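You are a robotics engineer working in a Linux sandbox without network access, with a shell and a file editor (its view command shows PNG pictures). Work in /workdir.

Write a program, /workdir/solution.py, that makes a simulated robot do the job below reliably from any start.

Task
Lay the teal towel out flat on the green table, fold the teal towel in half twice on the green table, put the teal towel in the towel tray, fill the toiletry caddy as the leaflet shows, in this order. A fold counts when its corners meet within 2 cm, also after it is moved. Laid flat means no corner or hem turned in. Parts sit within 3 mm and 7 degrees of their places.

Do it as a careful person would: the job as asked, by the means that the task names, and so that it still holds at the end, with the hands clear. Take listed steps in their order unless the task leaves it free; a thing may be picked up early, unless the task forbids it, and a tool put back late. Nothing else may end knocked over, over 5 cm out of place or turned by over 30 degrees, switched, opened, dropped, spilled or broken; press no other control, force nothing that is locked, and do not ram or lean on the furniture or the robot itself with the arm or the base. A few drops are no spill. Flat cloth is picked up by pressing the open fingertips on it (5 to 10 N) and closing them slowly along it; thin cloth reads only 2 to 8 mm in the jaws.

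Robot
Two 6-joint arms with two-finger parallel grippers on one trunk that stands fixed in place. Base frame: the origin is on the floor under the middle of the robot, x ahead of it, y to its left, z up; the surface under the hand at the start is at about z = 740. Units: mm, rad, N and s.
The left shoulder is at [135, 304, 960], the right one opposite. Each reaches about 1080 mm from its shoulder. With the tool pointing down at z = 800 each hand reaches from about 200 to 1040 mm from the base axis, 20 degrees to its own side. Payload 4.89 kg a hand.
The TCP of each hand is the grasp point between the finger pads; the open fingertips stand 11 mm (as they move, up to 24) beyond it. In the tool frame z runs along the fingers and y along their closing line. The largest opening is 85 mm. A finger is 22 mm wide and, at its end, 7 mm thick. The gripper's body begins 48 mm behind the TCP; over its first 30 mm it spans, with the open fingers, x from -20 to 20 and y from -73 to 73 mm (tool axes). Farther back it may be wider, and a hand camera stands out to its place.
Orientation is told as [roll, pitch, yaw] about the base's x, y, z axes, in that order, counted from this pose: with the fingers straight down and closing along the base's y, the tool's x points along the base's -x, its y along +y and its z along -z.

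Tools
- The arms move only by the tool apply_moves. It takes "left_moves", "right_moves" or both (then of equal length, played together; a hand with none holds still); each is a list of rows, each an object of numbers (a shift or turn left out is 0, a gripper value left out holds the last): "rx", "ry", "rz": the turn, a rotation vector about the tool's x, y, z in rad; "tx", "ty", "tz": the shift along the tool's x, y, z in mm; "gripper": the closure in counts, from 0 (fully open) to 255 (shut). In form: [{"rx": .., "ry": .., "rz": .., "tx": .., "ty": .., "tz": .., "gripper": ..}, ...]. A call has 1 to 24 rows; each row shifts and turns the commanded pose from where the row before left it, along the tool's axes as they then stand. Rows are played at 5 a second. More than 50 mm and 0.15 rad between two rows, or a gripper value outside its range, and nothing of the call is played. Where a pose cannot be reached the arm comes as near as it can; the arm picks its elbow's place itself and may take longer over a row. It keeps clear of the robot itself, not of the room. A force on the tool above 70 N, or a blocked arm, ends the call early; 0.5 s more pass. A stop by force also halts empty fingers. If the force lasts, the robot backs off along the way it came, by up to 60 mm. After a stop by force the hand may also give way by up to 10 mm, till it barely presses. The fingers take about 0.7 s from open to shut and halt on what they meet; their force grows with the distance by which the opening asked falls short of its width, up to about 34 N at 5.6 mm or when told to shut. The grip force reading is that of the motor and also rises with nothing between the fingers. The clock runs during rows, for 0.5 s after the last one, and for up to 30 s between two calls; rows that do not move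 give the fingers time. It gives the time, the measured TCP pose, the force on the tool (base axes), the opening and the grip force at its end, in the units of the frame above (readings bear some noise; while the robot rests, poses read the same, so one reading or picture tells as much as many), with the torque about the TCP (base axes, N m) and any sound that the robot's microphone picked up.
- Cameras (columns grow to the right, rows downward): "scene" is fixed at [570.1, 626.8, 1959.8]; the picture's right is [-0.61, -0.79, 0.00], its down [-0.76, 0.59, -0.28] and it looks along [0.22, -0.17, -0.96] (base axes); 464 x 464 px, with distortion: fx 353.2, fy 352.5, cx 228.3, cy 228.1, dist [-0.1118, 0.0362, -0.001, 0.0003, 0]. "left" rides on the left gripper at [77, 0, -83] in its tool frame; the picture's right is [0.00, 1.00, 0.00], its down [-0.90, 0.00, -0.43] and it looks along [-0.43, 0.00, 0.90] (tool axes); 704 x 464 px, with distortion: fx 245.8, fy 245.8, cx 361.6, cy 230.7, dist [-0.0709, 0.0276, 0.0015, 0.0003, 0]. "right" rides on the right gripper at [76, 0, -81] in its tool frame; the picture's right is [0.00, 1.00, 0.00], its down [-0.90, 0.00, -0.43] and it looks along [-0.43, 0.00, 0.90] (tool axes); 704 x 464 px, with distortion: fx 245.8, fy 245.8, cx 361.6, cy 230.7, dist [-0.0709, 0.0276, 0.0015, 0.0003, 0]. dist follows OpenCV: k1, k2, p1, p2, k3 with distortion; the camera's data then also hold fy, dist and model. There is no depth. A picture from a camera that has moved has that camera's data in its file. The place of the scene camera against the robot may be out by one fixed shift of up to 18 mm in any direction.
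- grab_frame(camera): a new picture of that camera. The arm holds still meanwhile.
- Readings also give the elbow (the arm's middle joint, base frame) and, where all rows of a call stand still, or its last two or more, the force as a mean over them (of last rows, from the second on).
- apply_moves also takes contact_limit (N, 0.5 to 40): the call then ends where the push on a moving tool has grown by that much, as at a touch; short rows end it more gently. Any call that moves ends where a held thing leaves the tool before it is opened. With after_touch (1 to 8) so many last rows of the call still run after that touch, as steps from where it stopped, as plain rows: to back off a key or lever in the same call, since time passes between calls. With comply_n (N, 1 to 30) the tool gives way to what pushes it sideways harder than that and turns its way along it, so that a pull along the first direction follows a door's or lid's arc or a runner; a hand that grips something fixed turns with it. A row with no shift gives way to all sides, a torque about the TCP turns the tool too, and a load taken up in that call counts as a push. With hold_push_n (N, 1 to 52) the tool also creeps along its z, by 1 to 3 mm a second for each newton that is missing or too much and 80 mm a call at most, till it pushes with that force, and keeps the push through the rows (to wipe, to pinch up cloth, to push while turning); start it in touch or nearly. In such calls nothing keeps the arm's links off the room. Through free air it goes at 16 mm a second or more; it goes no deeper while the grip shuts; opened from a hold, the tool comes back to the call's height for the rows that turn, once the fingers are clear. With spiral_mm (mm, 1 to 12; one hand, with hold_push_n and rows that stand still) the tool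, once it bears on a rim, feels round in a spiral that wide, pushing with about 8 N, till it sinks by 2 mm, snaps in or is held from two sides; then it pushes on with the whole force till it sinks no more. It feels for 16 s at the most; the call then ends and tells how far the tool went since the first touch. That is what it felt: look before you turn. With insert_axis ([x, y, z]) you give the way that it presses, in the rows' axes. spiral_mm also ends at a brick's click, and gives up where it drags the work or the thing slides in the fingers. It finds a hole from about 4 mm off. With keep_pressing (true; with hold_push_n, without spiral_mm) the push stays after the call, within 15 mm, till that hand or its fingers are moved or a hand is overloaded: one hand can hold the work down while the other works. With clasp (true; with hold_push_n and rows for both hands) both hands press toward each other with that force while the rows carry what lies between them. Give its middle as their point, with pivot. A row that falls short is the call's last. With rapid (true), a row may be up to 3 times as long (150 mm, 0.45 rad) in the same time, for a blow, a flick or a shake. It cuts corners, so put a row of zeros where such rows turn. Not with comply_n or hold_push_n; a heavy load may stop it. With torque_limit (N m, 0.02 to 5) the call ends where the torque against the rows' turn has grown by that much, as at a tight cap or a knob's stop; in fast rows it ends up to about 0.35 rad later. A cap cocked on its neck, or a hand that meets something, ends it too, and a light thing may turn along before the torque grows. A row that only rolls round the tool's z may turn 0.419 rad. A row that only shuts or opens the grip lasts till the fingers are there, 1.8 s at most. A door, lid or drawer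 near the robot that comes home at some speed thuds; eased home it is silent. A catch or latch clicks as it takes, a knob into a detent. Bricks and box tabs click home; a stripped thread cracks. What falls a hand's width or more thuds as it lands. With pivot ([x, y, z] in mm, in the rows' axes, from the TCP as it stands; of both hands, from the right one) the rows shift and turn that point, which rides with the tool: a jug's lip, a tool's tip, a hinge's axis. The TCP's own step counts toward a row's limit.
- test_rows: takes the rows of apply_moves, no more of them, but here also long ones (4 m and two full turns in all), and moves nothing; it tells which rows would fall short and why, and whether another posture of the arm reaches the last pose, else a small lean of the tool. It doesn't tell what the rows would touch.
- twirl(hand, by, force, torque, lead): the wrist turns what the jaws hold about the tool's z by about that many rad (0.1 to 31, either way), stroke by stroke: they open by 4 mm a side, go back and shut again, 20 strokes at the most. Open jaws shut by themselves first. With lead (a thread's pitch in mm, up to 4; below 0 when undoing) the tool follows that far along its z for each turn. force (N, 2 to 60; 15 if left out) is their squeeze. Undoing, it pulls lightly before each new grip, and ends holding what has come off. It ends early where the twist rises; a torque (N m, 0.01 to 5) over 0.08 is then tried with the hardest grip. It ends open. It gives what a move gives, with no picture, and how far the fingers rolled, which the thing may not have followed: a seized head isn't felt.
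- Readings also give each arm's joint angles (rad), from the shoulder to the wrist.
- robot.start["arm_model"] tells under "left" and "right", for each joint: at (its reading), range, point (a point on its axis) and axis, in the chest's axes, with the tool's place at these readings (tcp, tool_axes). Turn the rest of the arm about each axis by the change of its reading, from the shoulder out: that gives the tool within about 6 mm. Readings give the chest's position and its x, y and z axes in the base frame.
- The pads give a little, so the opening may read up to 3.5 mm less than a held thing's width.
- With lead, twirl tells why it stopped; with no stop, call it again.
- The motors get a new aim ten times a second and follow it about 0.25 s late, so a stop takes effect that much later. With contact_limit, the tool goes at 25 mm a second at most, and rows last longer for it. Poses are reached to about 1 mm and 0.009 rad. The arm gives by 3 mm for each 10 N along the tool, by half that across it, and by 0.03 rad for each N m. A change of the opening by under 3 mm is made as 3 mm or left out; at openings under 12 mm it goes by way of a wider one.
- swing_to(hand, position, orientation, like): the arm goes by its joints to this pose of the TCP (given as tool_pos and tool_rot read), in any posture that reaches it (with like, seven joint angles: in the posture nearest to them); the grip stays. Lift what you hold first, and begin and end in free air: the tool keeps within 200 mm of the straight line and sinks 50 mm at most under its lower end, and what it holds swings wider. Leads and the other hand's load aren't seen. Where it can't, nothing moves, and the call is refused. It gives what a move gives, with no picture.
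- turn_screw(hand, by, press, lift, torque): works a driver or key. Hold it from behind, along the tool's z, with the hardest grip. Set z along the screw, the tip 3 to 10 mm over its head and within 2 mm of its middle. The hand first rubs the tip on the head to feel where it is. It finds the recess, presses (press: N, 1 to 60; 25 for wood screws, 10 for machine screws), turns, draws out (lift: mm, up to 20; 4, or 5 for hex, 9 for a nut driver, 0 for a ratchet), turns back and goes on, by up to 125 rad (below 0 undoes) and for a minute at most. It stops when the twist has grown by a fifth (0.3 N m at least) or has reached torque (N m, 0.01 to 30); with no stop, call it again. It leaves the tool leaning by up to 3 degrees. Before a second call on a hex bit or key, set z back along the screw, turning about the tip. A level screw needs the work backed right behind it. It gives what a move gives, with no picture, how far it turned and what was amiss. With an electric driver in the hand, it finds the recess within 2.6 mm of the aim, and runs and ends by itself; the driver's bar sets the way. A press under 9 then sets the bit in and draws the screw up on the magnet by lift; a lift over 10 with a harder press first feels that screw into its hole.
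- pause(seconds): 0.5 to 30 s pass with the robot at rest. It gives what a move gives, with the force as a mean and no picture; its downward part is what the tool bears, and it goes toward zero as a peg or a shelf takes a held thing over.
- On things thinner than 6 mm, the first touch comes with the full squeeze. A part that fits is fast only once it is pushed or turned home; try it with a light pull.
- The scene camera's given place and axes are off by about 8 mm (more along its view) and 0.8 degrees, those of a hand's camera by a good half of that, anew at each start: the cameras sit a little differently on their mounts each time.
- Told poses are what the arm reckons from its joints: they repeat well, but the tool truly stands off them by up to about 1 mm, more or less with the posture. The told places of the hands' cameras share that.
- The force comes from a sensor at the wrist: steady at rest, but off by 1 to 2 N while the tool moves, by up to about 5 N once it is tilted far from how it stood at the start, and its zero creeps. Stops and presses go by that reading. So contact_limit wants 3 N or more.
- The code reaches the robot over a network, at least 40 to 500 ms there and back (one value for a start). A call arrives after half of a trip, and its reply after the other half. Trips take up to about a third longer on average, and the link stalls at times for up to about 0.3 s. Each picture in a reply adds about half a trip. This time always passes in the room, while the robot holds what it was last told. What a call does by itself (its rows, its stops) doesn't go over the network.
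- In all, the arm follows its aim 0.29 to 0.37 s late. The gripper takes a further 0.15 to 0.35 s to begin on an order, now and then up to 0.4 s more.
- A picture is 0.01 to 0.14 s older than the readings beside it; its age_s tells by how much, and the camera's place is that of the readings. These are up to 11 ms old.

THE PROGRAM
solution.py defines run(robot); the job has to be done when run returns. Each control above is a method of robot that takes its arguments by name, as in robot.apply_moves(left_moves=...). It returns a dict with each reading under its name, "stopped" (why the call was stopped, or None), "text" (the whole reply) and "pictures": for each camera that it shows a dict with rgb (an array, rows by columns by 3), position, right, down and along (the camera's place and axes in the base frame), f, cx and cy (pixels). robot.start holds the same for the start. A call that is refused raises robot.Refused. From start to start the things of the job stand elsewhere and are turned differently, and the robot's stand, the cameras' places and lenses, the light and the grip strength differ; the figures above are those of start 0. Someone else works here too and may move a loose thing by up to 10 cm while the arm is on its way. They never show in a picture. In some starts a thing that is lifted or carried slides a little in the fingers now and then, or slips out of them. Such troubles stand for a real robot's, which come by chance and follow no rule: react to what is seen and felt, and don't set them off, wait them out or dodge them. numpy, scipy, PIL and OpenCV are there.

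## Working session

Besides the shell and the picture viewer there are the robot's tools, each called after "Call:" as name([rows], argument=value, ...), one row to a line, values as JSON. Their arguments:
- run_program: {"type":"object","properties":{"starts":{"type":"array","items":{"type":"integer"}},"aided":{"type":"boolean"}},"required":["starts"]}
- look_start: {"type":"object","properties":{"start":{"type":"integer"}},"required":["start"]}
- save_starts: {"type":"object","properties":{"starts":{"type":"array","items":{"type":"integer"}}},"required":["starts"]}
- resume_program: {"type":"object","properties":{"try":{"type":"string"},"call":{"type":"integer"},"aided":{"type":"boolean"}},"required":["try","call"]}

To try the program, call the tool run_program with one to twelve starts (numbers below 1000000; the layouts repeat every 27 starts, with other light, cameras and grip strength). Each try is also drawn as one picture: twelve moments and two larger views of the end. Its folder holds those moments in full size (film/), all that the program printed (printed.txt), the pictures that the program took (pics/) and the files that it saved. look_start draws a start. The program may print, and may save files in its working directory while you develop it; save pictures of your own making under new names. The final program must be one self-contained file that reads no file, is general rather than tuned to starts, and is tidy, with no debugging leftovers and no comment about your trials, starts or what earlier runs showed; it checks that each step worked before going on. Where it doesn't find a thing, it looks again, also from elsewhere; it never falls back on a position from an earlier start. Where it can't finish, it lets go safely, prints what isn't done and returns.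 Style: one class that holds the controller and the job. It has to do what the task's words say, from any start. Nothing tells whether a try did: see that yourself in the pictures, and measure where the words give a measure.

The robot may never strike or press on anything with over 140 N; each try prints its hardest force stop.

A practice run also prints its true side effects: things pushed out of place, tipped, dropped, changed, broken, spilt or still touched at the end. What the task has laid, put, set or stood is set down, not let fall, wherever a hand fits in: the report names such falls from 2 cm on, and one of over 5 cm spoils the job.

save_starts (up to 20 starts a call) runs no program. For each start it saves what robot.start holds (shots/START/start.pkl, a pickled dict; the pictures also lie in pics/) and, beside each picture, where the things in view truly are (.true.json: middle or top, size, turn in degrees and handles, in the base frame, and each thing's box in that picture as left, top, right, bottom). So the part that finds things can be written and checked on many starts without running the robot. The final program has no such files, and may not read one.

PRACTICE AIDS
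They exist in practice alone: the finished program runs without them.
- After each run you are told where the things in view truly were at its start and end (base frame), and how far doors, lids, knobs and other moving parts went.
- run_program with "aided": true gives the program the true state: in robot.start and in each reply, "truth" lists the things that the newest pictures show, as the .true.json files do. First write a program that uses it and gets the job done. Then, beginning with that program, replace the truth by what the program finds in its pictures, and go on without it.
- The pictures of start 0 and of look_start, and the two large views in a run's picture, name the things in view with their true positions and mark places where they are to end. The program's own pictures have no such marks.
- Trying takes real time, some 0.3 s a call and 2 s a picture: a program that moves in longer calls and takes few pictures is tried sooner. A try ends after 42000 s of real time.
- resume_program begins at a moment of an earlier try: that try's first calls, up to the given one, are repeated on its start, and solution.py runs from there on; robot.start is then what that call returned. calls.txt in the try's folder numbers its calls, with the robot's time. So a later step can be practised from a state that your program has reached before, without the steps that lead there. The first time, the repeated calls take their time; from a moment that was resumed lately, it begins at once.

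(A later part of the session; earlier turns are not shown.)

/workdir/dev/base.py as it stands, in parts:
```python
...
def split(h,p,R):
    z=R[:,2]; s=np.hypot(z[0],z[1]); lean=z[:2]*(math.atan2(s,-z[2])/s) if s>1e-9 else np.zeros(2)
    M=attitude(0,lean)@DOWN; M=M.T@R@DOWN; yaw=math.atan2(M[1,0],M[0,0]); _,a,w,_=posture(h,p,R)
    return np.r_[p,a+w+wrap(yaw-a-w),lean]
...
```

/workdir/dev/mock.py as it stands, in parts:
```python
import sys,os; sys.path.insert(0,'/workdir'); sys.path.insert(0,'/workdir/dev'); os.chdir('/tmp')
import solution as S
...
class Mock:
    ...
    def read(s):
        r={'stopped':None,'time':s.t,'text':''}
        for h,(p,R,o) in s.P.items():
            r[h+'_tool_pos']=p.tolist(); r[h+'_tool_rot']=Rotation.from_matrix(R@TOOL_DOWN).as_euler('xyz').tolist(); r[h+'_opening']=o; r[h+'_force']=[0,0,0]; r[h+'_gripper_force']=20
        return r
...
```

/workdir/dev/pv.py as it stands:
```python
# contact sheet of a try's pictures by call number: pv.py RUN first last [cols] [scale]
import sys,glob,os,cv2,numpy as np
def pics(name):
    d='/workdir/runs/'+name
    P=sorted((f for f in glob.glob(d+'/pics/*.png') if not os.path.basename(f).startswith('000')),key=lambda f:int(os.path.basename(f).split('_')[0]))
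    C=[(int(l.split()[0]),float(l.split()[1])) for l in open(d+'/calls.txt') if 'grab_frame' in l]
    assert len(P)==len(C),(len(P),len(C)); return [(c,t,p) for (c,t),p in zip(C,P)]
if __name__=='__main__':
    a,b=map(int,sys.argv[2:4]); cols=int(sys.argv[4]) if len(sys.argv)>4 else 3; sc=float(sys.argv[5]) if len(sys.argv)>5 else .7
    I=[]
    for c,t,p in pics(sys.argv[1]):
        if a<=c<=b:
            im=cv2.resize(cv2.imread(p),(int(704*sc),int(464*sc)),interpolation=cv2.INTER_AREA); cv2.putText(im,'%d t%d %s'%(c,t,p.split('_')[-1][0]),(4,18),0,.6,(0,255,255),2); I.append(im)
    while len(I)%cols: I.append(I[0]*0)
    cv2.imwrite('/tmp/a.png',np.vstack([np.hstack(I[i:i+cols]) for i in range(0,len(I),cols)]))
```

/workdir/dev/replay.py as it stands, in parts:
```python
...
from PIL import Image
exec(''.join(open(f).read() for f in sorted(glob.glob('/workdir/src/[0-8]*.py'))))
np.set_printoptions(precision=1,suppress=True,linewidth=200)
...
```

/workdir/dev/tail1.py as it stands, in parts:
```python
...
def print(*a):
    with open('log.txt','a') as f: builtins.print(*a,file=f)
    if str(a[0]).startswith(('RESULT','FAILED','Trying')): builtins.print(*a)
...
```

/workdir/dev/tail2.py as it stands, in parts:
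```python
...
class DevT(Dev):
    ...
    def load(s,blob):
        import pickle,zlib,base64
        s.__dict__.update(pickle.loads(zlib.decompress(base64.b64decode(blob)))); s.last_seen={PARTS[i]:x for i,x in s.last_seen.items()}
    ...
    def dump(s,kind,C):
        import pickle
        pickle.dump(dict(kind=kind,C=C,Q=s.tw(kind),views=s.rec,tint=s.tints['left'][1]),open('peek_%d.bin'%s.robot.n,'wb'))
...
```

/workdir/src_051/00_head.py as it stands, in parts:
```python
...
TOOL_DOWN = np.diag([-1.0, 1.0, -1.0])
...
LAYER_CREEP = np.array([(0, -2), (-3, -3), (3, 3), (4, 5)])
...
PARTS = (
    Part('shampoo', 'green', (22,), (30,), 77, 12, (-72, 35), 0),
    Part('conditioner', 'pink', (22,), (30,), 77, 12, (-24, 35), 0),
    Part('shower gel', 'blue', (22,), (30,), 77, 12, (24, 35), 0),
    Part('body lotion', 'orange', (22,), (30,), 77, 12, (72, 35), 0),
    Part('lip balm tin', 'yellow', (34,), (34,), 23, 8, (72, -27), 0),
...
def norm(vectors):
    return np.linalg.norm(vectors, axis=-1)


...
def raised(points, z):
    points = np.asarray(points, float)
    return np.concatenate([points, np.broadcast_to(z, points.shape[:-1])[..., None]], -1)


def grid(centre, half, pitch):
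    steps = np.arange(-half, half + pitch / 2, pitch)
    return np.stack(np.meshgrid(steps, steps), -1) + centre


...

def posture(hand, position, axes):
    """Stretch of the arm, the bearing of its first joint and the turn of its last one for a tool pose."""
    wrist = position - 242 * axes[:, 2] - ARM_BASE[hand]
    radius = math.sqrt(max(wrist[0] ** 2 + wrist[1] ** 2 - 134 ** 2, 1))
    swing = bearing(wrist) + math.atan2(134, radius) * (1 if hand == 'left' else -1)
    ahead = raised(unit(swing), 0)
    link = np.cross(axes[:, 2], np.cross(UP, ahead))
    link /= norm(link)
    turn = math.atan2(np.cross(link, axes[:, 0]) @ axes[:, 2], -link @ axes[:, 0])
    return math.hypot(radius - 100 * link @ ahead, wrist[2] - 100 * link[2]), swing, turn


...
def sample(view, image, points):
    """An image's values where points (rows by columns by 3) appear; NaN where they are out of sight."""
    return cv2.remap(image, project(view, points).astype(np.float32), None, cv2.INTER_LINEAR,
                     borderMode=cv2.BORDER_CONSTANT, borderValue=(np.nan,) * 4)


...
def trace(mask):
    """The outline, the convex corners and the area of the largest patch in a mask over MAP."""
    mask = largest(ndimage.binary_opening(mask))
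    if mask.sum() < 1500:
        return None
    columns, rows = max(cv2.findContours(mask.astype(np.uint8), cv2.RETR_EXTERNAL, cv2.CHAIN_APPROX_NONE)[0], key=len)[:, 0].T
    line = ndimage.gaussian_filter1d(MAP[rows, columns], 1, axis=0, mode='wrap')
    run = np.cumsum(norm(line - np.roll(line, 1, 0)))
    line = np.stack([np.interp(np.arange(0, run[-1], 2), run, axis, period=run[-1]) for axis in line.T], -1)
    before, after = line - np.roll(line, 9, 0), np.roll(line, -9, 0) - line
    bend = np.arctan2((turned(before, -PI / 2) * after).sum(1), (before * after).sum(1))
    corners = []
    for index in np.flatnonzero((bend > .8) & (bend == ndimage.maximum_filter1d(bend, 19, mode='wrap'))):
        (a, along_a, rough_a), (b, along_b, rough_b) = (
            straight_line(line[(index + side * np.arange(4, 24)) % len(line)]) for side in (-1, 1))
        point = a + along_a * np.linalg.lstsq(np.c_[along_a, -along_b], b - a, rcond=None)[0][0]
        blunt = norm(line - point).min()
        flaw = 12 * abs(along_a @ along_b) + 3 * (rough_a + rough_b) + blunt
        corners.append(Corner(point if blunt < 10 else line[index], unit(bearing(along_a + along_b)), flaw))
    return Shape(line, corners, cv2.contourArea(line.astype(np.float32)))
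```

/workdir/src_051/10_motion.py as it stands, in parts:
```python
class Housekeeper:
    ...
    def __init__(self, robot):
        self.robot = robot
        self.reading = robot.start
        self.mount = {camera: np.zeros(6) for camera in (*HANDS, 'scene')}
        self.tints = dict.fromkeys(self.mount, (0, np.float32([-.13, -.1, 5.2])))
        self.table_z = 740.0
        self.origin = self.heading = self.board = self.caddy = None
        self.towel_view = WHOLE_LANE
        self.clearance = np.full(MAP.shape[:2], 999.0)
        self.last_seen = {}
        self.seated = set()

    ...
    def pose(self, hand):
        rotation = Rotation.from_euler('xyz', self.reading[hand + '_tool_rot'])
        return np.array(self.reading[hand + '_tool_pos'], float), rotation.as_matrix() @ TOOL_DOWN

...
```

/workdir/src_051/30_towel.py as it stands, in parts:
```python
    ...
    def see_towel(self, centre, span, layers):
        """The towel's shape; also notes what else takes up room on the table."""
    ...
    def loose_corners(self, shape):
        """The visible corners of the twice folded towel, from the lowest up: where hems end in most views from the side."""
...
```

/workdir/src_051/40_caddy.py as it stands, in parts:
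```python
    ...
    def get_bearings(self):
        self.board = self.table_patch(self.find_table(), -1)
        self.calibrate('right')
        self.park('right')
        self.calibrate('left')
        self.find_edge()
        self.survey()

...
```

View /tmp/a.png

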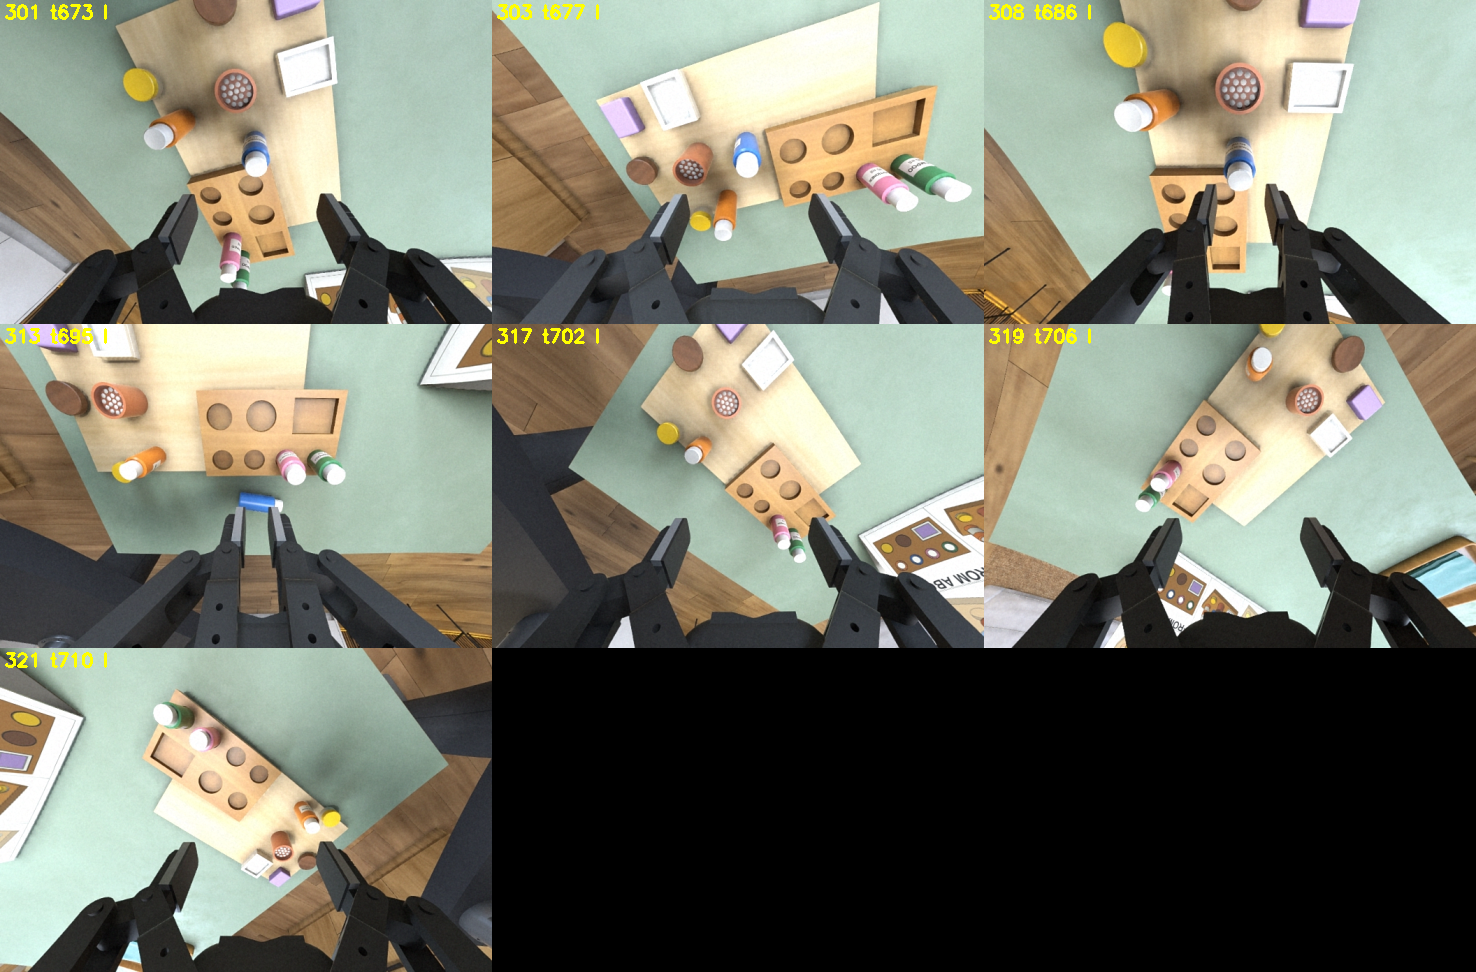

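```bash
cd /workdir; python3 dev/pv.py 051_start119 1380 1432 3 .7; sed -n '1375,1434p' runs/051_start119/calls.txt | awk '{printf "%s:%s%s ",$1,$2,substr($4,1,1)}'; ls runs/051_start119/film
```

```text
1375:3751.2a 1376:3753.6a 1377:3762.0a 1378:3764.6a 1379:3767.7a 1380:3772.8a 1381:3772.9g 1382:3776.7a 1383:3778.3a 1384:3779.9a 1385:3783.5a 1386:3786.3a 1387:3786.4g 1388:3788.7a 1389:3788.9g 1390:3795.0a 1391:3799.0a 1392:3800.6a 1393:3805.9a 1394:3814.3a 1395:3819.8a 1396:3822.4a 1397:3826.6a 1398:3826.7g 1399:3829.6a 1400:3829.7g 1401:3831.6a 1402:3835.0a 1403:3837.7a 1404:3843.3a 1405:3844.9a 1406:3849.3a 1407:3854.4a 1408:3856.2a 1409:3857.8a 1410:3862.9a 1411:3863.0g 1412:3864.8a 1413:3865.0g 1414:3869.0a 1415:3870.9a 1416:3873.2a 1417:3880.9a 1418:3885.9a 1419:3888.8a 1420:3890.0a 1421:3891.2a 1422:3896.8a 1423:3896.9g 1424:3900.6a 1425:3903.6a 1426:3905.2a 1427:3909.0a 1428:3911.8a 1429:3912.0g 1430:3914.2a 1431:3914.4g 1432:3916.8a 1433:3916.9g 1434:3919.2a 00_0s.png
01_83s.png
02_193s.png
03_383s.png
04_737s.png
05_1015s.png
06_1261s.png
07_1727s.png
08_2366s.png
09_2911s.png
10_3397s.png
11_3945s.png
```

View /tmp/a.png

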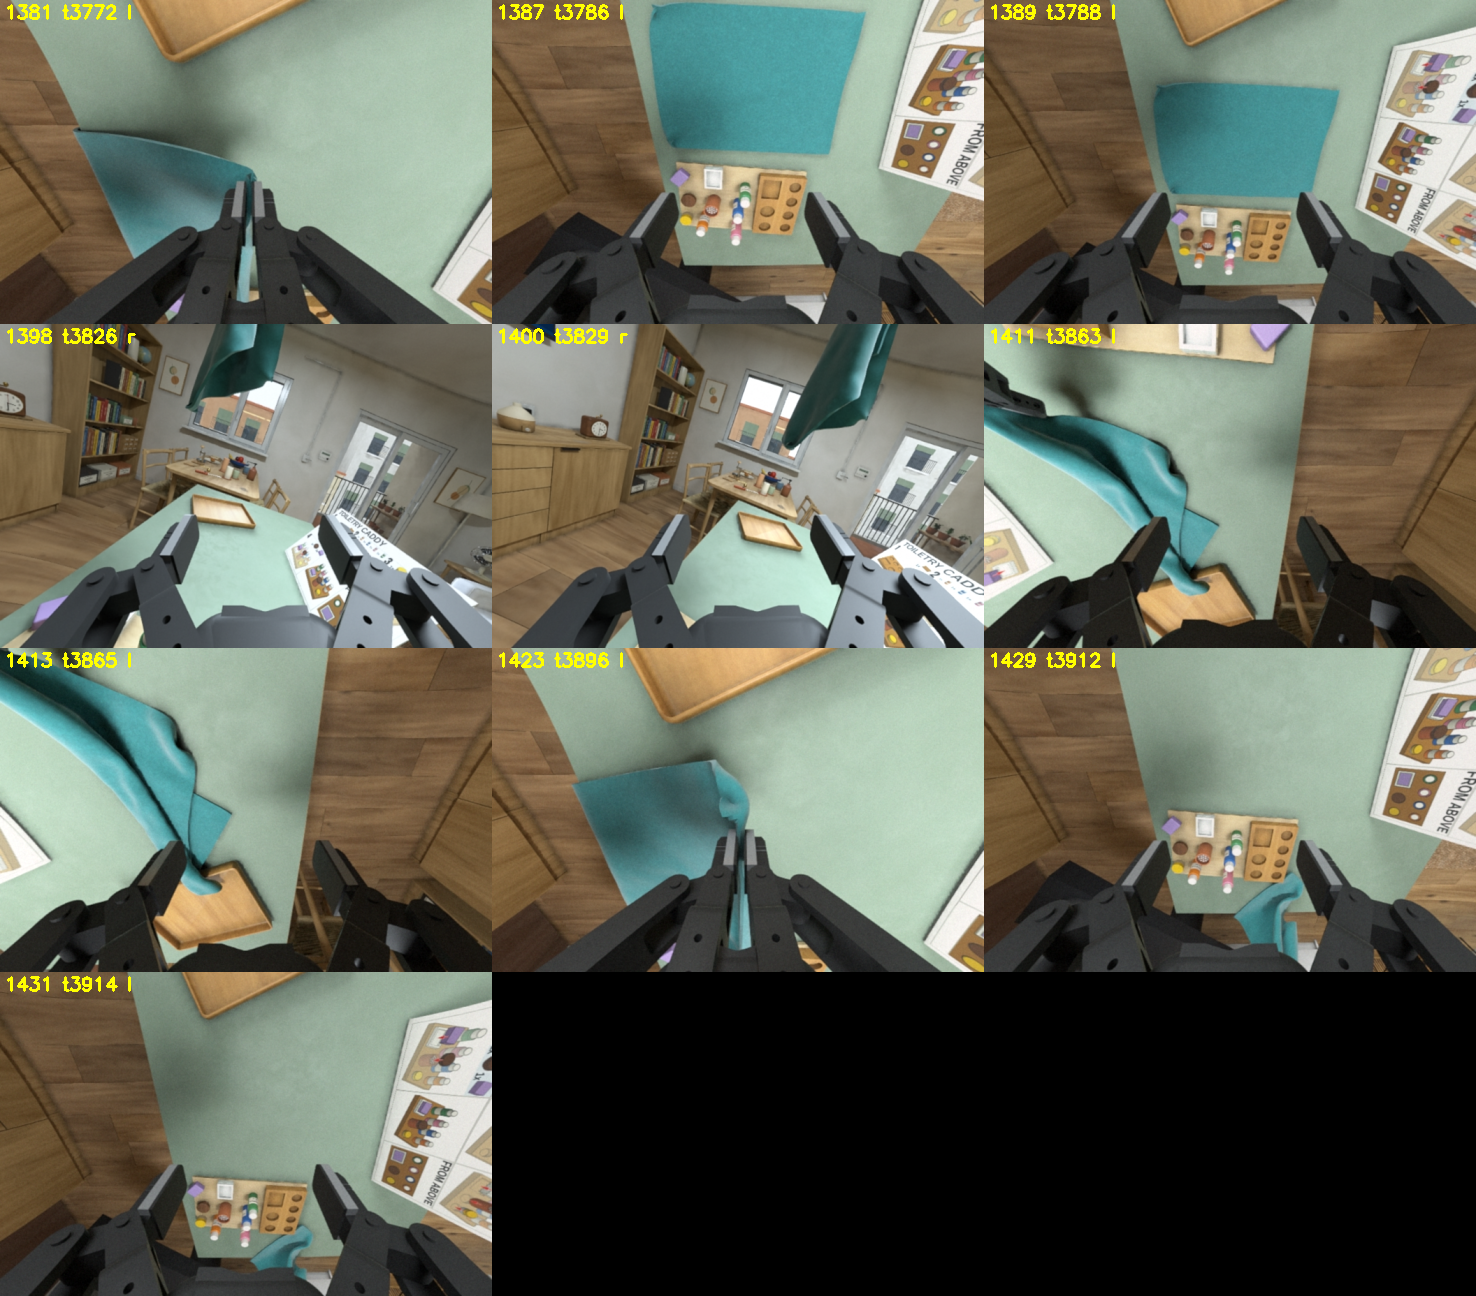

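```bash
cd /workdir; cat > dev/off.py <<'E'
# offline: bearings of an unaided try from its pictures.  k=bearings('051_start110'); k.view(call)
import sys,glob,json,pickle,os
sys.path.insert(0,'/workdir/dev')
exec(''.join(open(f).read() for f in sorted(glob.glob('/workdir/src/[0-8]*.py'))))
from pv import pics
np.set_printoptions(precision=1,suppress=True,linewidth=200)
class Off(Housekeeper):
    start={}
    def __init__(s,name):
        super().__init__(s); s.P=pics(name); s.i=0; s.open=85
    def move(s,*a,**k): return True
    def park(s,h): pass
    def rise(s,*a): pass
    def withdraw(s): pass
    def fits(s,*a): return True
    def meta(s,i):
        return {a:(np.array(b) if isinstance(b,list) else b) for a,b in json.load(open(s.P[i][2][:-3]+'json')).items()}
    def grab_frame(s,camera): return {'pictures':{camera:s.j}}
    def look(s,camera='left',load=None):
        f=s.P[s.i][2]; assert camera in f.split('/')[-1],(camera,f); j=s.j=s.meta(s.i); s.i+=1; j['rgb']=cv2.imread(f)[...,::-1].copy()
        R=Rotation.from_matrix(np.array([j['right'],j['down'],j['along']]).T@np.array([[0,1,0],[-.903,0,-.43],[-.43,0,.903]])).as_matrix()
        s.reading=dict(s.reading,**{camera+'_tool_rot':Rotation.from_matrix(R@TOOL_DOWN).as_euler('xyz'),camera+'_tool_pos':j['position']-R@(77,0,-83),camera+'_opening':s.open})
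        return super().look(camera,load)
    def seek(s,call): s.i=next(i for i,p in enumerate(s.P) if p[0]>=call)
    def view(s,call,opening=85):
        s.seek(call); s.open=opening; v=s.look(s.P[s.i][2].split('_')[-1][:-4]); s.open=85; return v
def bearings(name):
    k=Off(name); f='/workdir/runs/%s/off.pkl'%name; keys=('mount','tints','table_z','origin','heading','board','caddy','reading')
    if os.path.exists(f): k.__dict__.update(pickle.load(open(f,'rb'))); k.last_seen={PARTS[i]:x for i,x in k.last_seen.items()}
    else:
        k.get_bearings(); pickle.dump({a:getattr(k,a) for a in keys}|{'last_seen':{PARTS.index(p):x for p,x in k.last_seen.items()}},open(f,'wb'))
    return k
E
cat > /tmp/g1.py <<'E'
exec(open('/workdir/dev/off.py').read())
name=sys.argv[1]; k=bearings(name); i=0; out=[]
print(name,'parts',len(k.last_seen),k.tints['left'])
while i<len(k.P):
    j=k.meta(i)
    if 'left' in k.P[i][2] and j['position'][2]<k.table_z+30:
        k.i=i-2; shape=k.see_towel((0,0),260,4); C=k.loose_corners(shape)
        g=[norm(p-p[:,None]).max() for p in (C[:,:2],C[:,:2]+LAYER_CREEP[:len(C)])]
        print('  #%d t%d'%k.P[i][:2],'box',np.sort(cv2.minAreaRect(shape.line.astype(np.float32))[1]).round(),'at',C[1,:2].round(),' '.join('(%d,%d,%d)'%(*(c-C[1])[:2].round(),c[2]) for c in C),'gap %.0f %.0f'%tuple(g)); i+=10; out.append(C)
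    else: i+=1
pickle.dump(out,open('/tmp/g_%s.pkl'%name,'wb'))
E
nproc; for s in 108 109 110 111 112 113 114 115 116 117 118 119; do (OMP_NUM_THREADS=1 python3 /tmp/g1.py 051_start$s > /tmp/g_$s.txt 2>&1 &) ; done; sleep 100; while pgrep -f g1.py >/dev/null; do sleep 5; done; cat /tmp/g_1??.txt
```

```text
2
051_start108 parts 8 (np.int64(552), array([-0.1, -0.1,  5.4], dtype=float32))
  #146 t374 box [154. 214.] at [34. 48.] (-8,6,3) (0,0,8) (3,-7,13) (-2,8,20) gap 17 17
051_start109 parts 9 (np.int64(312), array([-0.1, -0.1,  5.2], dtype=float32))
  #161 t389 box [155. 208.] at [28. 52.] (2,9,4) (0,0,8) (-5,-7,15) (-3,4,20) gap 17 13
051_start110 parts 9 (np.int64(378), array([-0.2, -0.1,  5.2], dtype=float32))
  #345 t924 box [155. 213.] at [58. 68.] (-1,2,6) (0,0,12) (-13,-14,16) (-8,2,26) gap 20 19
  #544 t1470 box [157. 209.] at [38. 46.] (4,7,3) (0,0,10) (-2,-6,16) (2,7,24) gap 14 17
  #841 t2269 box [155. 211.] at [41. 60.] (5,-1,3) (0,0,11) (2,5,25) gap 7 14
  #1000 t2675 box [155. 215.] at [53. 63.] (-4,3,4) (0,0,10) (-14,-13,12) (-9,3,26) gap 19 19
  #1154 t3076 box [152. 211.] at [52. 59.] (16,12,6) (0,0,9) (1,3,15) (13,8,20) gap 20 26
  #1299 t3422 box [150. 218.] at [40. 53.] (14,9,3) (0,0,10) (-3,1,17) (5,6,25) gap 19 20
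  #1460 t3822 box [158. 211.] at [35. 54.] (1,-5,3) (0,0,10) (-15,-19,15) (-2,1,23) gap 24 26
  #1818 t4820 box [154. 213.] at [42. 55.] (-1,4,3) (0,0,13) (-6,5,25) gap 8 11
  #2027 t5393 box [154. 215.] at [40. 58.] (7,5,3) (0,0,9) (-7,-7,15) (0,6,27) gap 18 17
051_start111 parts 9 (np.int64(386), array([-0.2, -0. ,  5.2], dtype=float32))
  #143 t337 box [155. 211.] at [22. 46.] (3,9,4) (0,0,10) (0,-7,15) (-4,-1,23) gap 16 12
051_start112 parts 9 (np.int64(380), array([-0.1, -0.1,  5.2], dtype=float32))
  #356 t915 box [153. 210.] at [62. 33.] (-2,4,5) (0,0,10) (-6,2,17) gap 6 8
  #506 t1257 box [153. 212.] at [78. 26.] (-5,3,6) (0,0,12) (-11,6,26) gap 13 13
  #887 t2290 box [154. 210.] at [57. 44.] (-3,10,3) (0,0,9) (-2,-5,14) (-8,4,21) gap 15 12
051_start113 parts 9 (np.int64(323), array([-0.1, -0.1,  5.2], dtype=float32))
  #448 t1150 box [154. 207.] at [47. 49.] (4,8,6) (0,0,11) (-1,-4,17) (1,7,27) gap 13 17
051_start114 parts 9 (np.int64(405), array([-0.1, -0.1,  5.3], dtype=float32))
  #195 t491 box [156. 208.] at [16. 47.] (2,11,5) (0,0,11) (-4,-8,17) (-3,3,22) gap 20 14
  #388 t982 box [155. 206.] at [10. 46.] (10,9,7) (0,0,11) (2,-3,17) (8,7,21) gap 14 21
  #547 t1373 box [152. 209.] at [16. 50.] (1,5,6) (0,0,11) (-8,-5,17) (4,9,22) gap 18 21
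  #699 t1755 box [156. 210.] at [16. 48.] (5,9,6) (0,0,13) (-2,-8,20) (-1,0,25) gap 18 13
051_start115 parts 9 (np.int64(440), array([-0.1, -0.1,  5.1], dtype=float32))
  #208 t538 box [154. 210.] at [27. 46.] (-9,6,3) (0,0,9) (-7,-6,12) (-5,7,22) gap 13 15
051_start116 parts 9 (np.int64(529), array([-0.2, -0. ,  5.4], dtype=float32))
  #320 t818 box [154. 212.] at [33. 42.] (-4,8,3) (0,0,8) (3,-5,14) (1,7,20) gap 15 17
051_start117 parts 9 (np.int64(393), array([-0.1, -0.1,  5.4], dtype=float32))
  #143 t367 box [154. 208.] at [33. 45.] (5,11,4) (0,0,9) (-1,-5,15) (1,2,23) gap 17 14
051_start118 parts 9 (np.int64(371), array([-0.1, -0.1,  5.2], dtype=float32))
  #143 t338 box [155. 207.] at [36. 48.] (6,12,4) (0,0,8) (2,-7,15) (3,1,26) gap 19 16
  #295 t717 box [154. 210.] at [29. 42.] (11,16,7) (0,0,11) (13,13,17) (11,16,24) gap 19 30
  #514 t1294 box [155. 209.] at [35. 55.] (5,8,5) (0,0,9) (-1,-13,16) (-2,-4,24) gap 22 16
  #722 t1827 box [155. 207.] at [36. 59.] (5,8,6) (0,0,10) (-2,-6,16) (4,7,22) gap 16 19
  #972 t2488 box [154. 211.] at [44. 44.] (-12,4,4) (0,0,7) (-5,-9,15) (-12,7,23) gap 17 19
051_start119 parts 9 (np.int64(490), array([-0.1, -0.1,  5.3], dtype=float32))
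  #195 t466 box [153. 213.] at [53. 35.] (-4,14,3) (0,0,7) (7,-2,13) (-5,5,21) gap 19 18
  #420 t1082 box [154. 212.] at [58. 47.] (0,10,3) (0,0,8) (2,-6,15) (-18,21,23) gap 34 35
  #1127 t3043 box [151. 212.] at [55. 47.] (-35,1,9) (0,0,23) (-5,4,28) gap 35 34
```

```bash
cd /workdir; python3 dev/pv.py 051_start110 1990 2078 4 .55; sed -n '1990,2080p' runs/051_start110/calls.txt | awk '{printf "%s:%s%s ",$1,$2,substr($4,1,1)}'; echo; grep -c "inspect" runs/049_*/log.txt; grep -h "left the tool" runs/04*_*/log.txt | wc -l; for f in runs/*/log.txt; do awk -v f=$f '/ take True/{t++; last=NR} /left the tool/{if(last&&NR-last<8){s++}} END{if(t>0) print f,t,s+0}' $f; done | awk '{T+=$2;S+=$3; if($3>0)print} END{print T,S}'
```

```text
1990:5308.2a 1991:5311.4a 1992:5313.3a 1993:5314.9a 1994:5318.3a 1995:5318.5g 1996:5320.5a 1997:5320.8g 1998:5324.4a 1999:5327.6a 2000:5329.4a 2001:5331.3a 2002:5333.1a 2003:5334.4a 2004:5338.9a 2005:5340.7a 2006:5343.4a 2007:5347.4a 2008:5349.1a 2009:5354.5a 2010:5360.2a 2011:5361.8a 2012:5362.0g 2013:5364.7a 2014:5365.1g 2015:5367.0a 2016:5368.6a 2017:5370.2a 2018:5371.9a 2019:5373.5a 2020:5377.2a 2021:5382.2a 2022:5382.5g 2023:5384.9a 2024:5385.1g 2025:5391.2a 2026:5393.6a 2027:5393.9g 2028:5396.0a 2029:5396.2g 2030:5398.9a 2031:5399.1g 2032:5401.9a 2033:5402.1g 2034:5404.9a 2035:5405.2g 2036:5407.9a 2037:5408.1g 2038:5410.2a 2039:5410.5g 2040:5414.1a 2041:5414.3g 2042:5416.5a 2043:5416.7g 2044:5420.7a 2045:5421.0g 2046:5422.7a 2047:5427.9a 2048:5428.1g 2049:5430.1a 2050:5430.4g 2051:5433.8a 2052:5435.4a 2053:5438.3a 2054:5441.4a 2055:5443.0a 2056:5446.5a 2057:5446.7g 2058:5448.6a 2059:5448.9g 2060:5453.6a 2061:5458.3a 2062:5460.1a 2063:5461.4a 2064:5462.6a 2065:5464.2a 2066:5468.2a 2067:5473.9a 2068:5475.6a 2069:5478.9a 2070:5480.3a 2071:5481.7a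 2072:5483.2a 2073:5484.6a 2074:5486.0a 2075:5488.2a 2076:5491.9a 2077:5497.6a 2078:5500.4a 
runs/049_start28/log.txt:0
runs/049_start30/log.txt:12
runs/049_start33/log.txt:0
runs/049_start35/log.txt:9
runs/049_start39/log.txt:5
runs/049_start40/log.txt:10
runs/049_start42/log.txt:0
runs/049_start45/log.txt:0
runs/049_start46/log.txt:9
runs/049_start47/log.txt:0
runs/049_start50/log.txt:12
runs/049_start53/log.txt:0
19
runs/029_start20/log.txt 10 2
runs/029_start26/log.txt 10 1
runs/032_start20/log.txt 7 1
runs/032_start9/log.txt 10 1
runs/035_start26/log.txt 11 2
144 7
```

View /tmp/a.png

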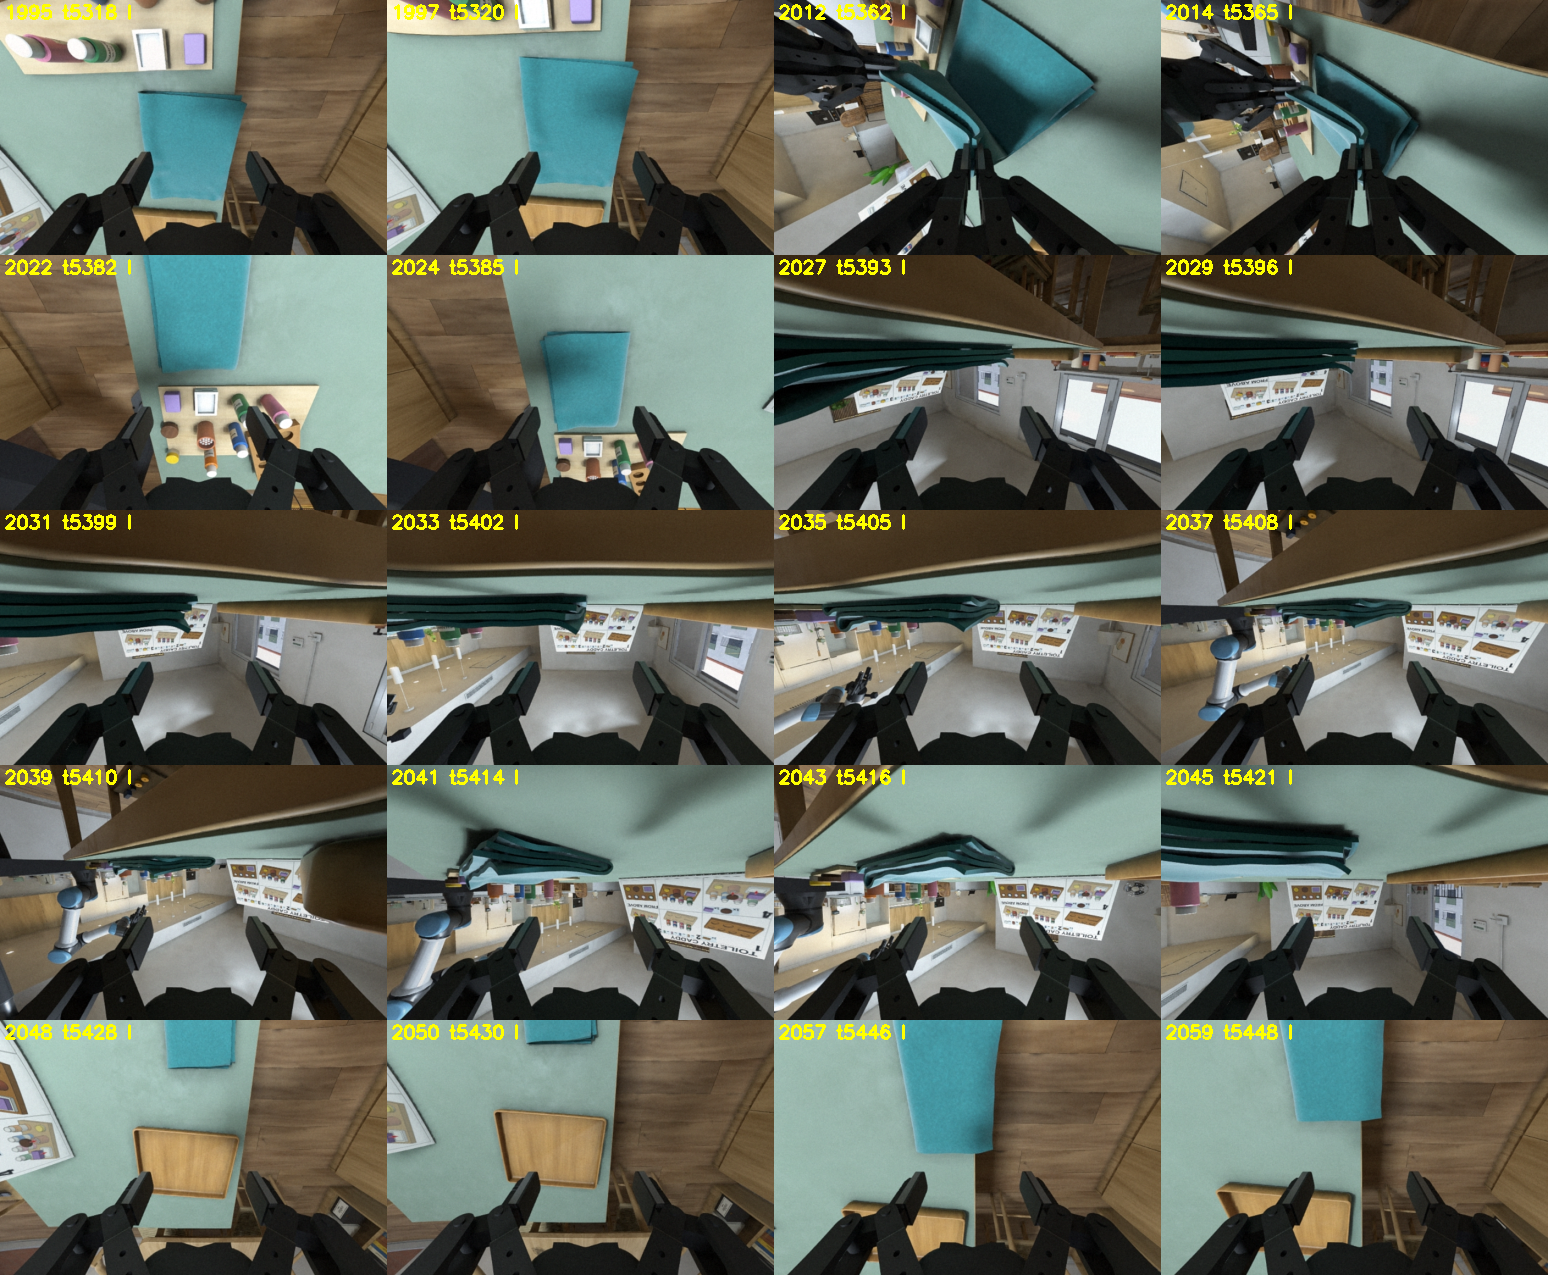

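```bash
cd /workdir; for f in runs/029_start20 runs/029_start26 runs/032_start20 runs/032_start9 runs/035_start26; do echo == $f; grep -v "settle\|caddy True\|label err" $f/log.txt | grep -B2 -A3 "left the tool" | cut -c1-230; done; echo; grep "inspect\|take False\|nudge" runs/049_start30/log.txt runs/049_start40/log.txt | cut -c1-170
```

```text
== runs/029_start20
#157 t306 inspect lip balm tin [518.6  63.3 772.1  -0.1]  (array([0.6, 0.3, 0.1]), -165.0, 0)
#162 t319  take True check [-0.2 -0.1] 0.79 at [ 0.2  0.3 14.9] open 34.0 18.1
    #164 stopped in row 10 (left hand): the held thing left the tool; the comma | stopped in row 10 (left hand): the held thing left the tool; the commanded pose is now the measured one
#195 t388 inspect lip balm tin [651.5 -99.4 781.5   0.1]  (array([ 0.5,  0.6, -0.5]), -121.0, 0)
#200 t398  take True check [ 0.  -0.1] 0.79 at [ 0.1 -0.2 15.7] open 33.7 18.6
    #208 stopped in row 10 (left hand): the force on the tool changed by as muc | 
--
#364 t711 inspect soap [669.1  18.4 764.6   2.1]  (array([ 0.1,  0.4, -3.4]), -62.0, 0)
#369 t722  take True check [1.  0.7] 0.71 at [ 0.  -0.1 19. ] open 43.9 18.1
    #371 stopped in row 6 (left hand): the held thing left the tool; the comman | stopped in row 6 (left hand): the held thing left the tool; the commanded pose is now the measured one
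FAILED the soap did not go into its place
== runs/029_start26
#88 t166 inspect conditioner [651.8 452.2 816.9  -0.1]  (array([ 0.8,  0.2, -0.1]), 3.0, 0)
#96 t181  take True check [ 0.2 -0.2] 0.79 at [ 0.2 -0.2 13. ] open 22.1 18.4
    #101 stopped in row 6 (left hand): the held thing left the tool; the comman | stopped in row 6 (left hand): the held thing left the tool; the commanded pose is now the measured one
    #102 stopped in row 5 (left hand): the force on the tool changed by as much | 
#102 t192  seat False foot over caddy top 1.2 xy [ 0.2 -0. ] F [0.4, 0.8, 1.5] open 17.2
#135 t264 inspect conditioner [698.9 142.5 835.9   0.1]  (array([ 0.9,  0.5, -0.1]), -126.0, 0)
== runs/032_start20
#391 t890 inspect soap dish [655.6 115.4 768.9   0.8]  (array([ 0.6,  0.4, -0.1]), -137.0, 0)
#396 t902  take True check [0.1 0.4] 1.00 at [ 0.6 -0.3 13.8] open 58.1 19.0
    #398 stopped in row 7 (left hand): the held thing left the tool; the comman | stopped in row 7 (left hand): the held thing left the tool; the commanded pose is now the measured one
#413 t931 inspect soap dish [718.1  33.6 768.9   0.8]  (array([  1.1,   0.6, -22.1]), -137.0, 35)
#419 t945  take False check [2.2 0.2] 0.46 at [-0.  -0.5 16.5] open 42.2 1.1
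#434 t974 inspect soap dish [717.4  27.3 759.9   2.4]  (array([  0.4,  -6.7, -35.1]), -135.0, 47)
== runs/032_start9
#397 t870 inspect soap [571.  276.2 764.3   0.8]  (array([-0. , -0.8, -3.7]), -135.0, 0)
#404 t882  take True check [-0.3  0.7] 1.00 at [-0.8  0.  18.4] open 44.1 19.9
    #406 stopped in row 12 (left hand): the held thing left the tool; the comma | heard: thud | stopped in row 12 (left hand): the held thing left the tool; the commanded pose is now the measured one
#421 t915 inspect soap [616.8 187.4 764.3   2.6]  (array([-0.2, -0.6, -3.7]), 147.0, 0)
#428 t927  take True check [-1.2 -1.3] 1.00 at [ 0.4 -0.6 18.8] open 44.1 19.7
#435 t940  seat True foot over caddy top 2.9 xy [-0.2 -0.5] F [-0.3, 0.5, 1.4] open 44.1
== runs/035_start26
#371 t847 inspect body lotion [463.  205.1 826.2  -0.2]  (array([1. , 0.1, 0.2]), 77.0, 0)
#379 t864  take True check [0.4 0.3] 0.79 at [-0.2 -0.8 12.6] open 22.1 18.2
    #380 stopped in row 4 (left hand): the held thing left the tool; the comman | stopped in row 4 (left hand): the held thing left the tool; the commanded pose is now the measured one
#397 t899 inspect body lotion [428.6 172.1 755.2   0.8] lying (array([  7.6,   6.1, -19.8]), 135.0, 90)
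#417 t941 inspect body lotion [647.3 458.5 817.2  -0.2]  (array([0.3, 0.5, 0.2]), 162.0, 0)
#422 t949  take True check [ 0.2 -0.2] 0.79 at [-0.6  0.1 13. ] open 22.1 18.5
--
#536 t1148 inspect soap [536.  383.3 764.7   0.8]  (array([ 1. ,  0.3, -3.3]), -135.0, 0)
#543 t1162  take True check [ 0.1 -1.3] 1.00 at [-0.6 -0.2 18.1] open 43.9 18.8
    #544 stopped in row 4 (left hand): the held thing left the tool; the comman | stopped in row 4 (left hand): the held thing left the tool; the commanded pose is now the measured one
#558 t1187 inspect soap [525.9 390.2 764.7   0.1]  (array([ 0.9,  0.2, -3.3]), -172.0, 0)
#563 t1195  take True check [-0.5 -1.5] 0.83 at [ 0. -0. 18.] open 43.9 18.3
#569 t1205  seat True foot over caddy top 3.3 xy [ 0.7 -0.1] F [1.2, 0.5, 0.7] open 43.9

runs/049_start30/log.txt:#384 t915 inspect shampoo [692.2  59.8 825.8  -0. ]  (array([ 0.2, -0.2, -0.2]), -137.0, 0)
runs/049_start30/log.txt:#418 t973 inspect conditioner [576.1 -23.8 825.8   0. ]  (array([ 0.1,  0.2, -0.2]), -43.0, 0)
runs/049_start30/log.txt:#454 t1035 inspect shower gel [655.6  14.  825.8   0. ]  (array([ 0.6, -0. , -0.2]), -96.0, 0)
runs/049_start30/log.txt:#486 t1092 inspect body lotion [528.6   4.3 825.8   0.1]  (array([ 0.6, -0.7, -0.2]), -137.0, 0)
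runs/049_start30/log.txt:#491 t1101  take False check [0.1 0.1] 0.04 at [-0.1  0.6 38.2] open 36.4 0.1
runs/049_start30/log.txt:#508 t1130 inspect body lotion [528.4   4.4 825.8  -0. ]  (array([ 0.4, -0.6, -0.2]), -137.0, 0)
runs/049_start30/log.txt:#511 t1136  take False check [0.3 0.1] 0.08 at [ 0.1 -0.2 38.5] open 36.4 0.0
runs/049_start30/log.txt:#528 t1165 inspect body lotion [528.5   4.3 825.8   0. ]  (array([ 0.5, -0.7, -0.2]), -137.0, 0)
runs/049_start30/log.txt:#558 t1219 inspect lip balm tin [503.6  56.4 771.8   0. ]  (array([-0.4, -0.6, -0.2]), -47.0, 0)
runs/049_start30/log.txt:#563 t1227  take False check [0.1 0. ] 0.04 at [ 0.6 -0.6 37.7] open 48.3 0.1
runs/049_start30/log.txt:#578 t1254 inspect lip balm tin [550.5  -5.1 771.8  -0.1]  (array([ 0.5, -1.1, -0.2]), -48.0, 0)
runs/049_start30/log.txt:#601 t1295 inspect cotton bud pot [586.4  57.9 798.8  -0. ]  (array([-0.6, -0.1, -0.2]), -137.0, 0)
runs/049_start30/log.txt:#622 t1333 inspect soap dish [644.7 111.1 768.8   0.7]  (array([-0.3, -0.9, -0.2]), -137.0, 0)
runs/049_start30/log.txt:#644 t1374 inspect pot lid [539.  109.4 765.8  -0. ]  (array([ 0. , -0.6, -0.2]), -137.0, 0)
runs/049_start30/log.txt:#668 t1417 inspect soap [597.5 162.7 764.3   0.7]  (array([ 0.5, -0.3, -3.7]), -137.0, 0)
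runs/049_start40/log.txt:#542 t1355 inspect shampoo [634.6 283.4 825.6  -0.2]  (array([ 0.6,  0.4, -0.4]), -135.0, 0)
runs/049_start40/log.txt:#575 t1411 inspect conditioner [433.5 172.5 754.6   0.6] lying (array([  7.5,   4.5, -17.4]), -54.0, 90)
runs/049_start40/log.txt:#594 t1453 inspect conditioner [656.7 468.2 816.6   0. ]  (array([ 0.7,  0.2, -0.4]), 35.0, 0)
runs/049_start40/log.txt:#628 t1516 inspect shower gel [578.6 227.7 825.6  -0.1]  (array([ 0.6, -0.3, -0.4]), -135.0, 0)
runs/049_start40/log.txt:#663 t1574 inspect body lotion [543.3 182.3 825.6   0. ]  (array([ 0.3,  0.3, -0.4]), 100.0, 0)
runs/049_start40/log.txt:#696 t1632 inspect lip balm tin [431.3 257.3 771.6   0.1]  (array([ 0.3,  0.3, -0.4]), 171.0, 0)
runs/049_start40/log.txt:#720 t1673 inspect cotton bud pot [528.7 277.2 798.6  -0. ]  (array([-0.3,  0.2, -0.4]), -135.0, 0)
runs/049_start40/log.txt:#742 t1713 inspect soap dish [585.  332.8 768.6   0.8]  (array([ 0. , -0.2, -0.4]), -135.0, 0)
runs/049_start40/log.txt:#780 t1784 inspect pot lid [473.9 337.7 765.6  -0. ]  (array([-0.1, -0.3, -0.4]), -75.0, 0)
runs/049_start40/log.txt:#802 t1821 inspect soap [535.5 382.3 764.1   0.8]  (array([ 0.5,  0.3, -3.9]), -136.0, 0)
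```

```bash
cd /workdir; cat > /tmp/s1.py <<'E'
exec(open('/workdir/dev/off.py').read())
k=bearings('051_start116')
print([p[0] for p in k.P[-30:]])
print({p.name:v[0] for p,v in k.last_seen.items()},k.tints)
C=np.array([(150,200,170),(0,140,150),(230,210,160),(200,150,80),(100,60,20),(255,255,255),(120,120,120),(0,160,0),(255,100,180),(0,80,255),(255,130,0),(180,130,255),(255,255,0),(200,80,40),(90,50,50)],np.uint8)
I=[]
for p in k.P[-30:][::5]:
    v=k.view(p[0]); I.append(np.hstack([v['rgb'],C[v['label']]])[...,::-1]); t=sample(v,v['tint'],raised(grid((535,383),8,2),765)); print(p[0],np.round(np.nanmean(t,(0,1)).astype(float),2).tolist(),np.nanmean(sample(v,v['rgb'].astype(np.float32),raised(grid((535,383),8,2),765)),(0,1)))
cv2.imwrite('/tmp/a.png',cv2.resize(np.hstack([np.vstack(I[:3]),np.vstack(I[3:])]),None,fx=.55,fy=.55,interpolation=cv2.INTER_AREA))
E
python3 /tmp/s1.py
```

```text
[720, 722, 727, 734, 736, 738, 740, 742, 744, 749, 754, 764, 766, 768, 770, 772, 774, 776, 778, 780, 782, 784, 786, 788, 790, 792, 794, 796, 798, 800]
{'shampoo': array([633.9, 284.2, 826. ,  -0. ]), 'conditioner': array([511.9, 189.9, 826. ,  -0.2]), 'shower gel': array([578. , 228.1, 826. ,  -0. ]), 'body lotion': array([473.4, 221.4, 826. ,  -0.2]), 'lip balm tin': array([404.8, 282.8, 772. ,   0.1]), 'cotton bud pot': array([526.7, 276.7, 799. ,  -0.2]), 'soap dish': array([584.1, 333.3, 769. ,   0.8]), 'pot lid': array([479. , 326.5, 766. ,  -0. ]), 'soap': array([534.9, 383.7, 764.5,   0.8])} {'left': (np.int64(529), array([-0.2, -0. ,  5.4], dtype=float32)), 'right': (np.int64(403), array([-0.2, -0. ,  5.2], dtype=float32)), 'scene': (np.int64(847), array([-0.2, -0. ,  5.4], dtype=float32))}
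720 [0.2, 0.02, 0.18] [254.6 254.  254.5]
738 [0.24, 0.16, 0.03] [229.  219.1 254.5]
754 [nan, nan, nan] [nan nan nan]
772 [0.24, 0.1, 0.09] [241.6 232.1 254.5]
782 [0.24, 0.16, 0.04] [229.8 219.9 254.8]
792 [0.25, 0.2, -0.0] [221.6 210.7 254.4]/tmp/s1.py:8: RuntimeWarning: Mean of empty slice
  v=k.view(p[0]); I.append(np.hstack([v['rgb'],C[v['label']]])[...,::-1]); t=sample(v,v['tint'],raised(grid((535,383),8,2),765)); print(p[0],np.round(np.nanmean(t,(0,1)).astype(float),2).tolist(),np.nanmean(sample(v,v['rgb'].astype(np.float32),raised(grid((535,383),8,2),765)),(0,1)))
```

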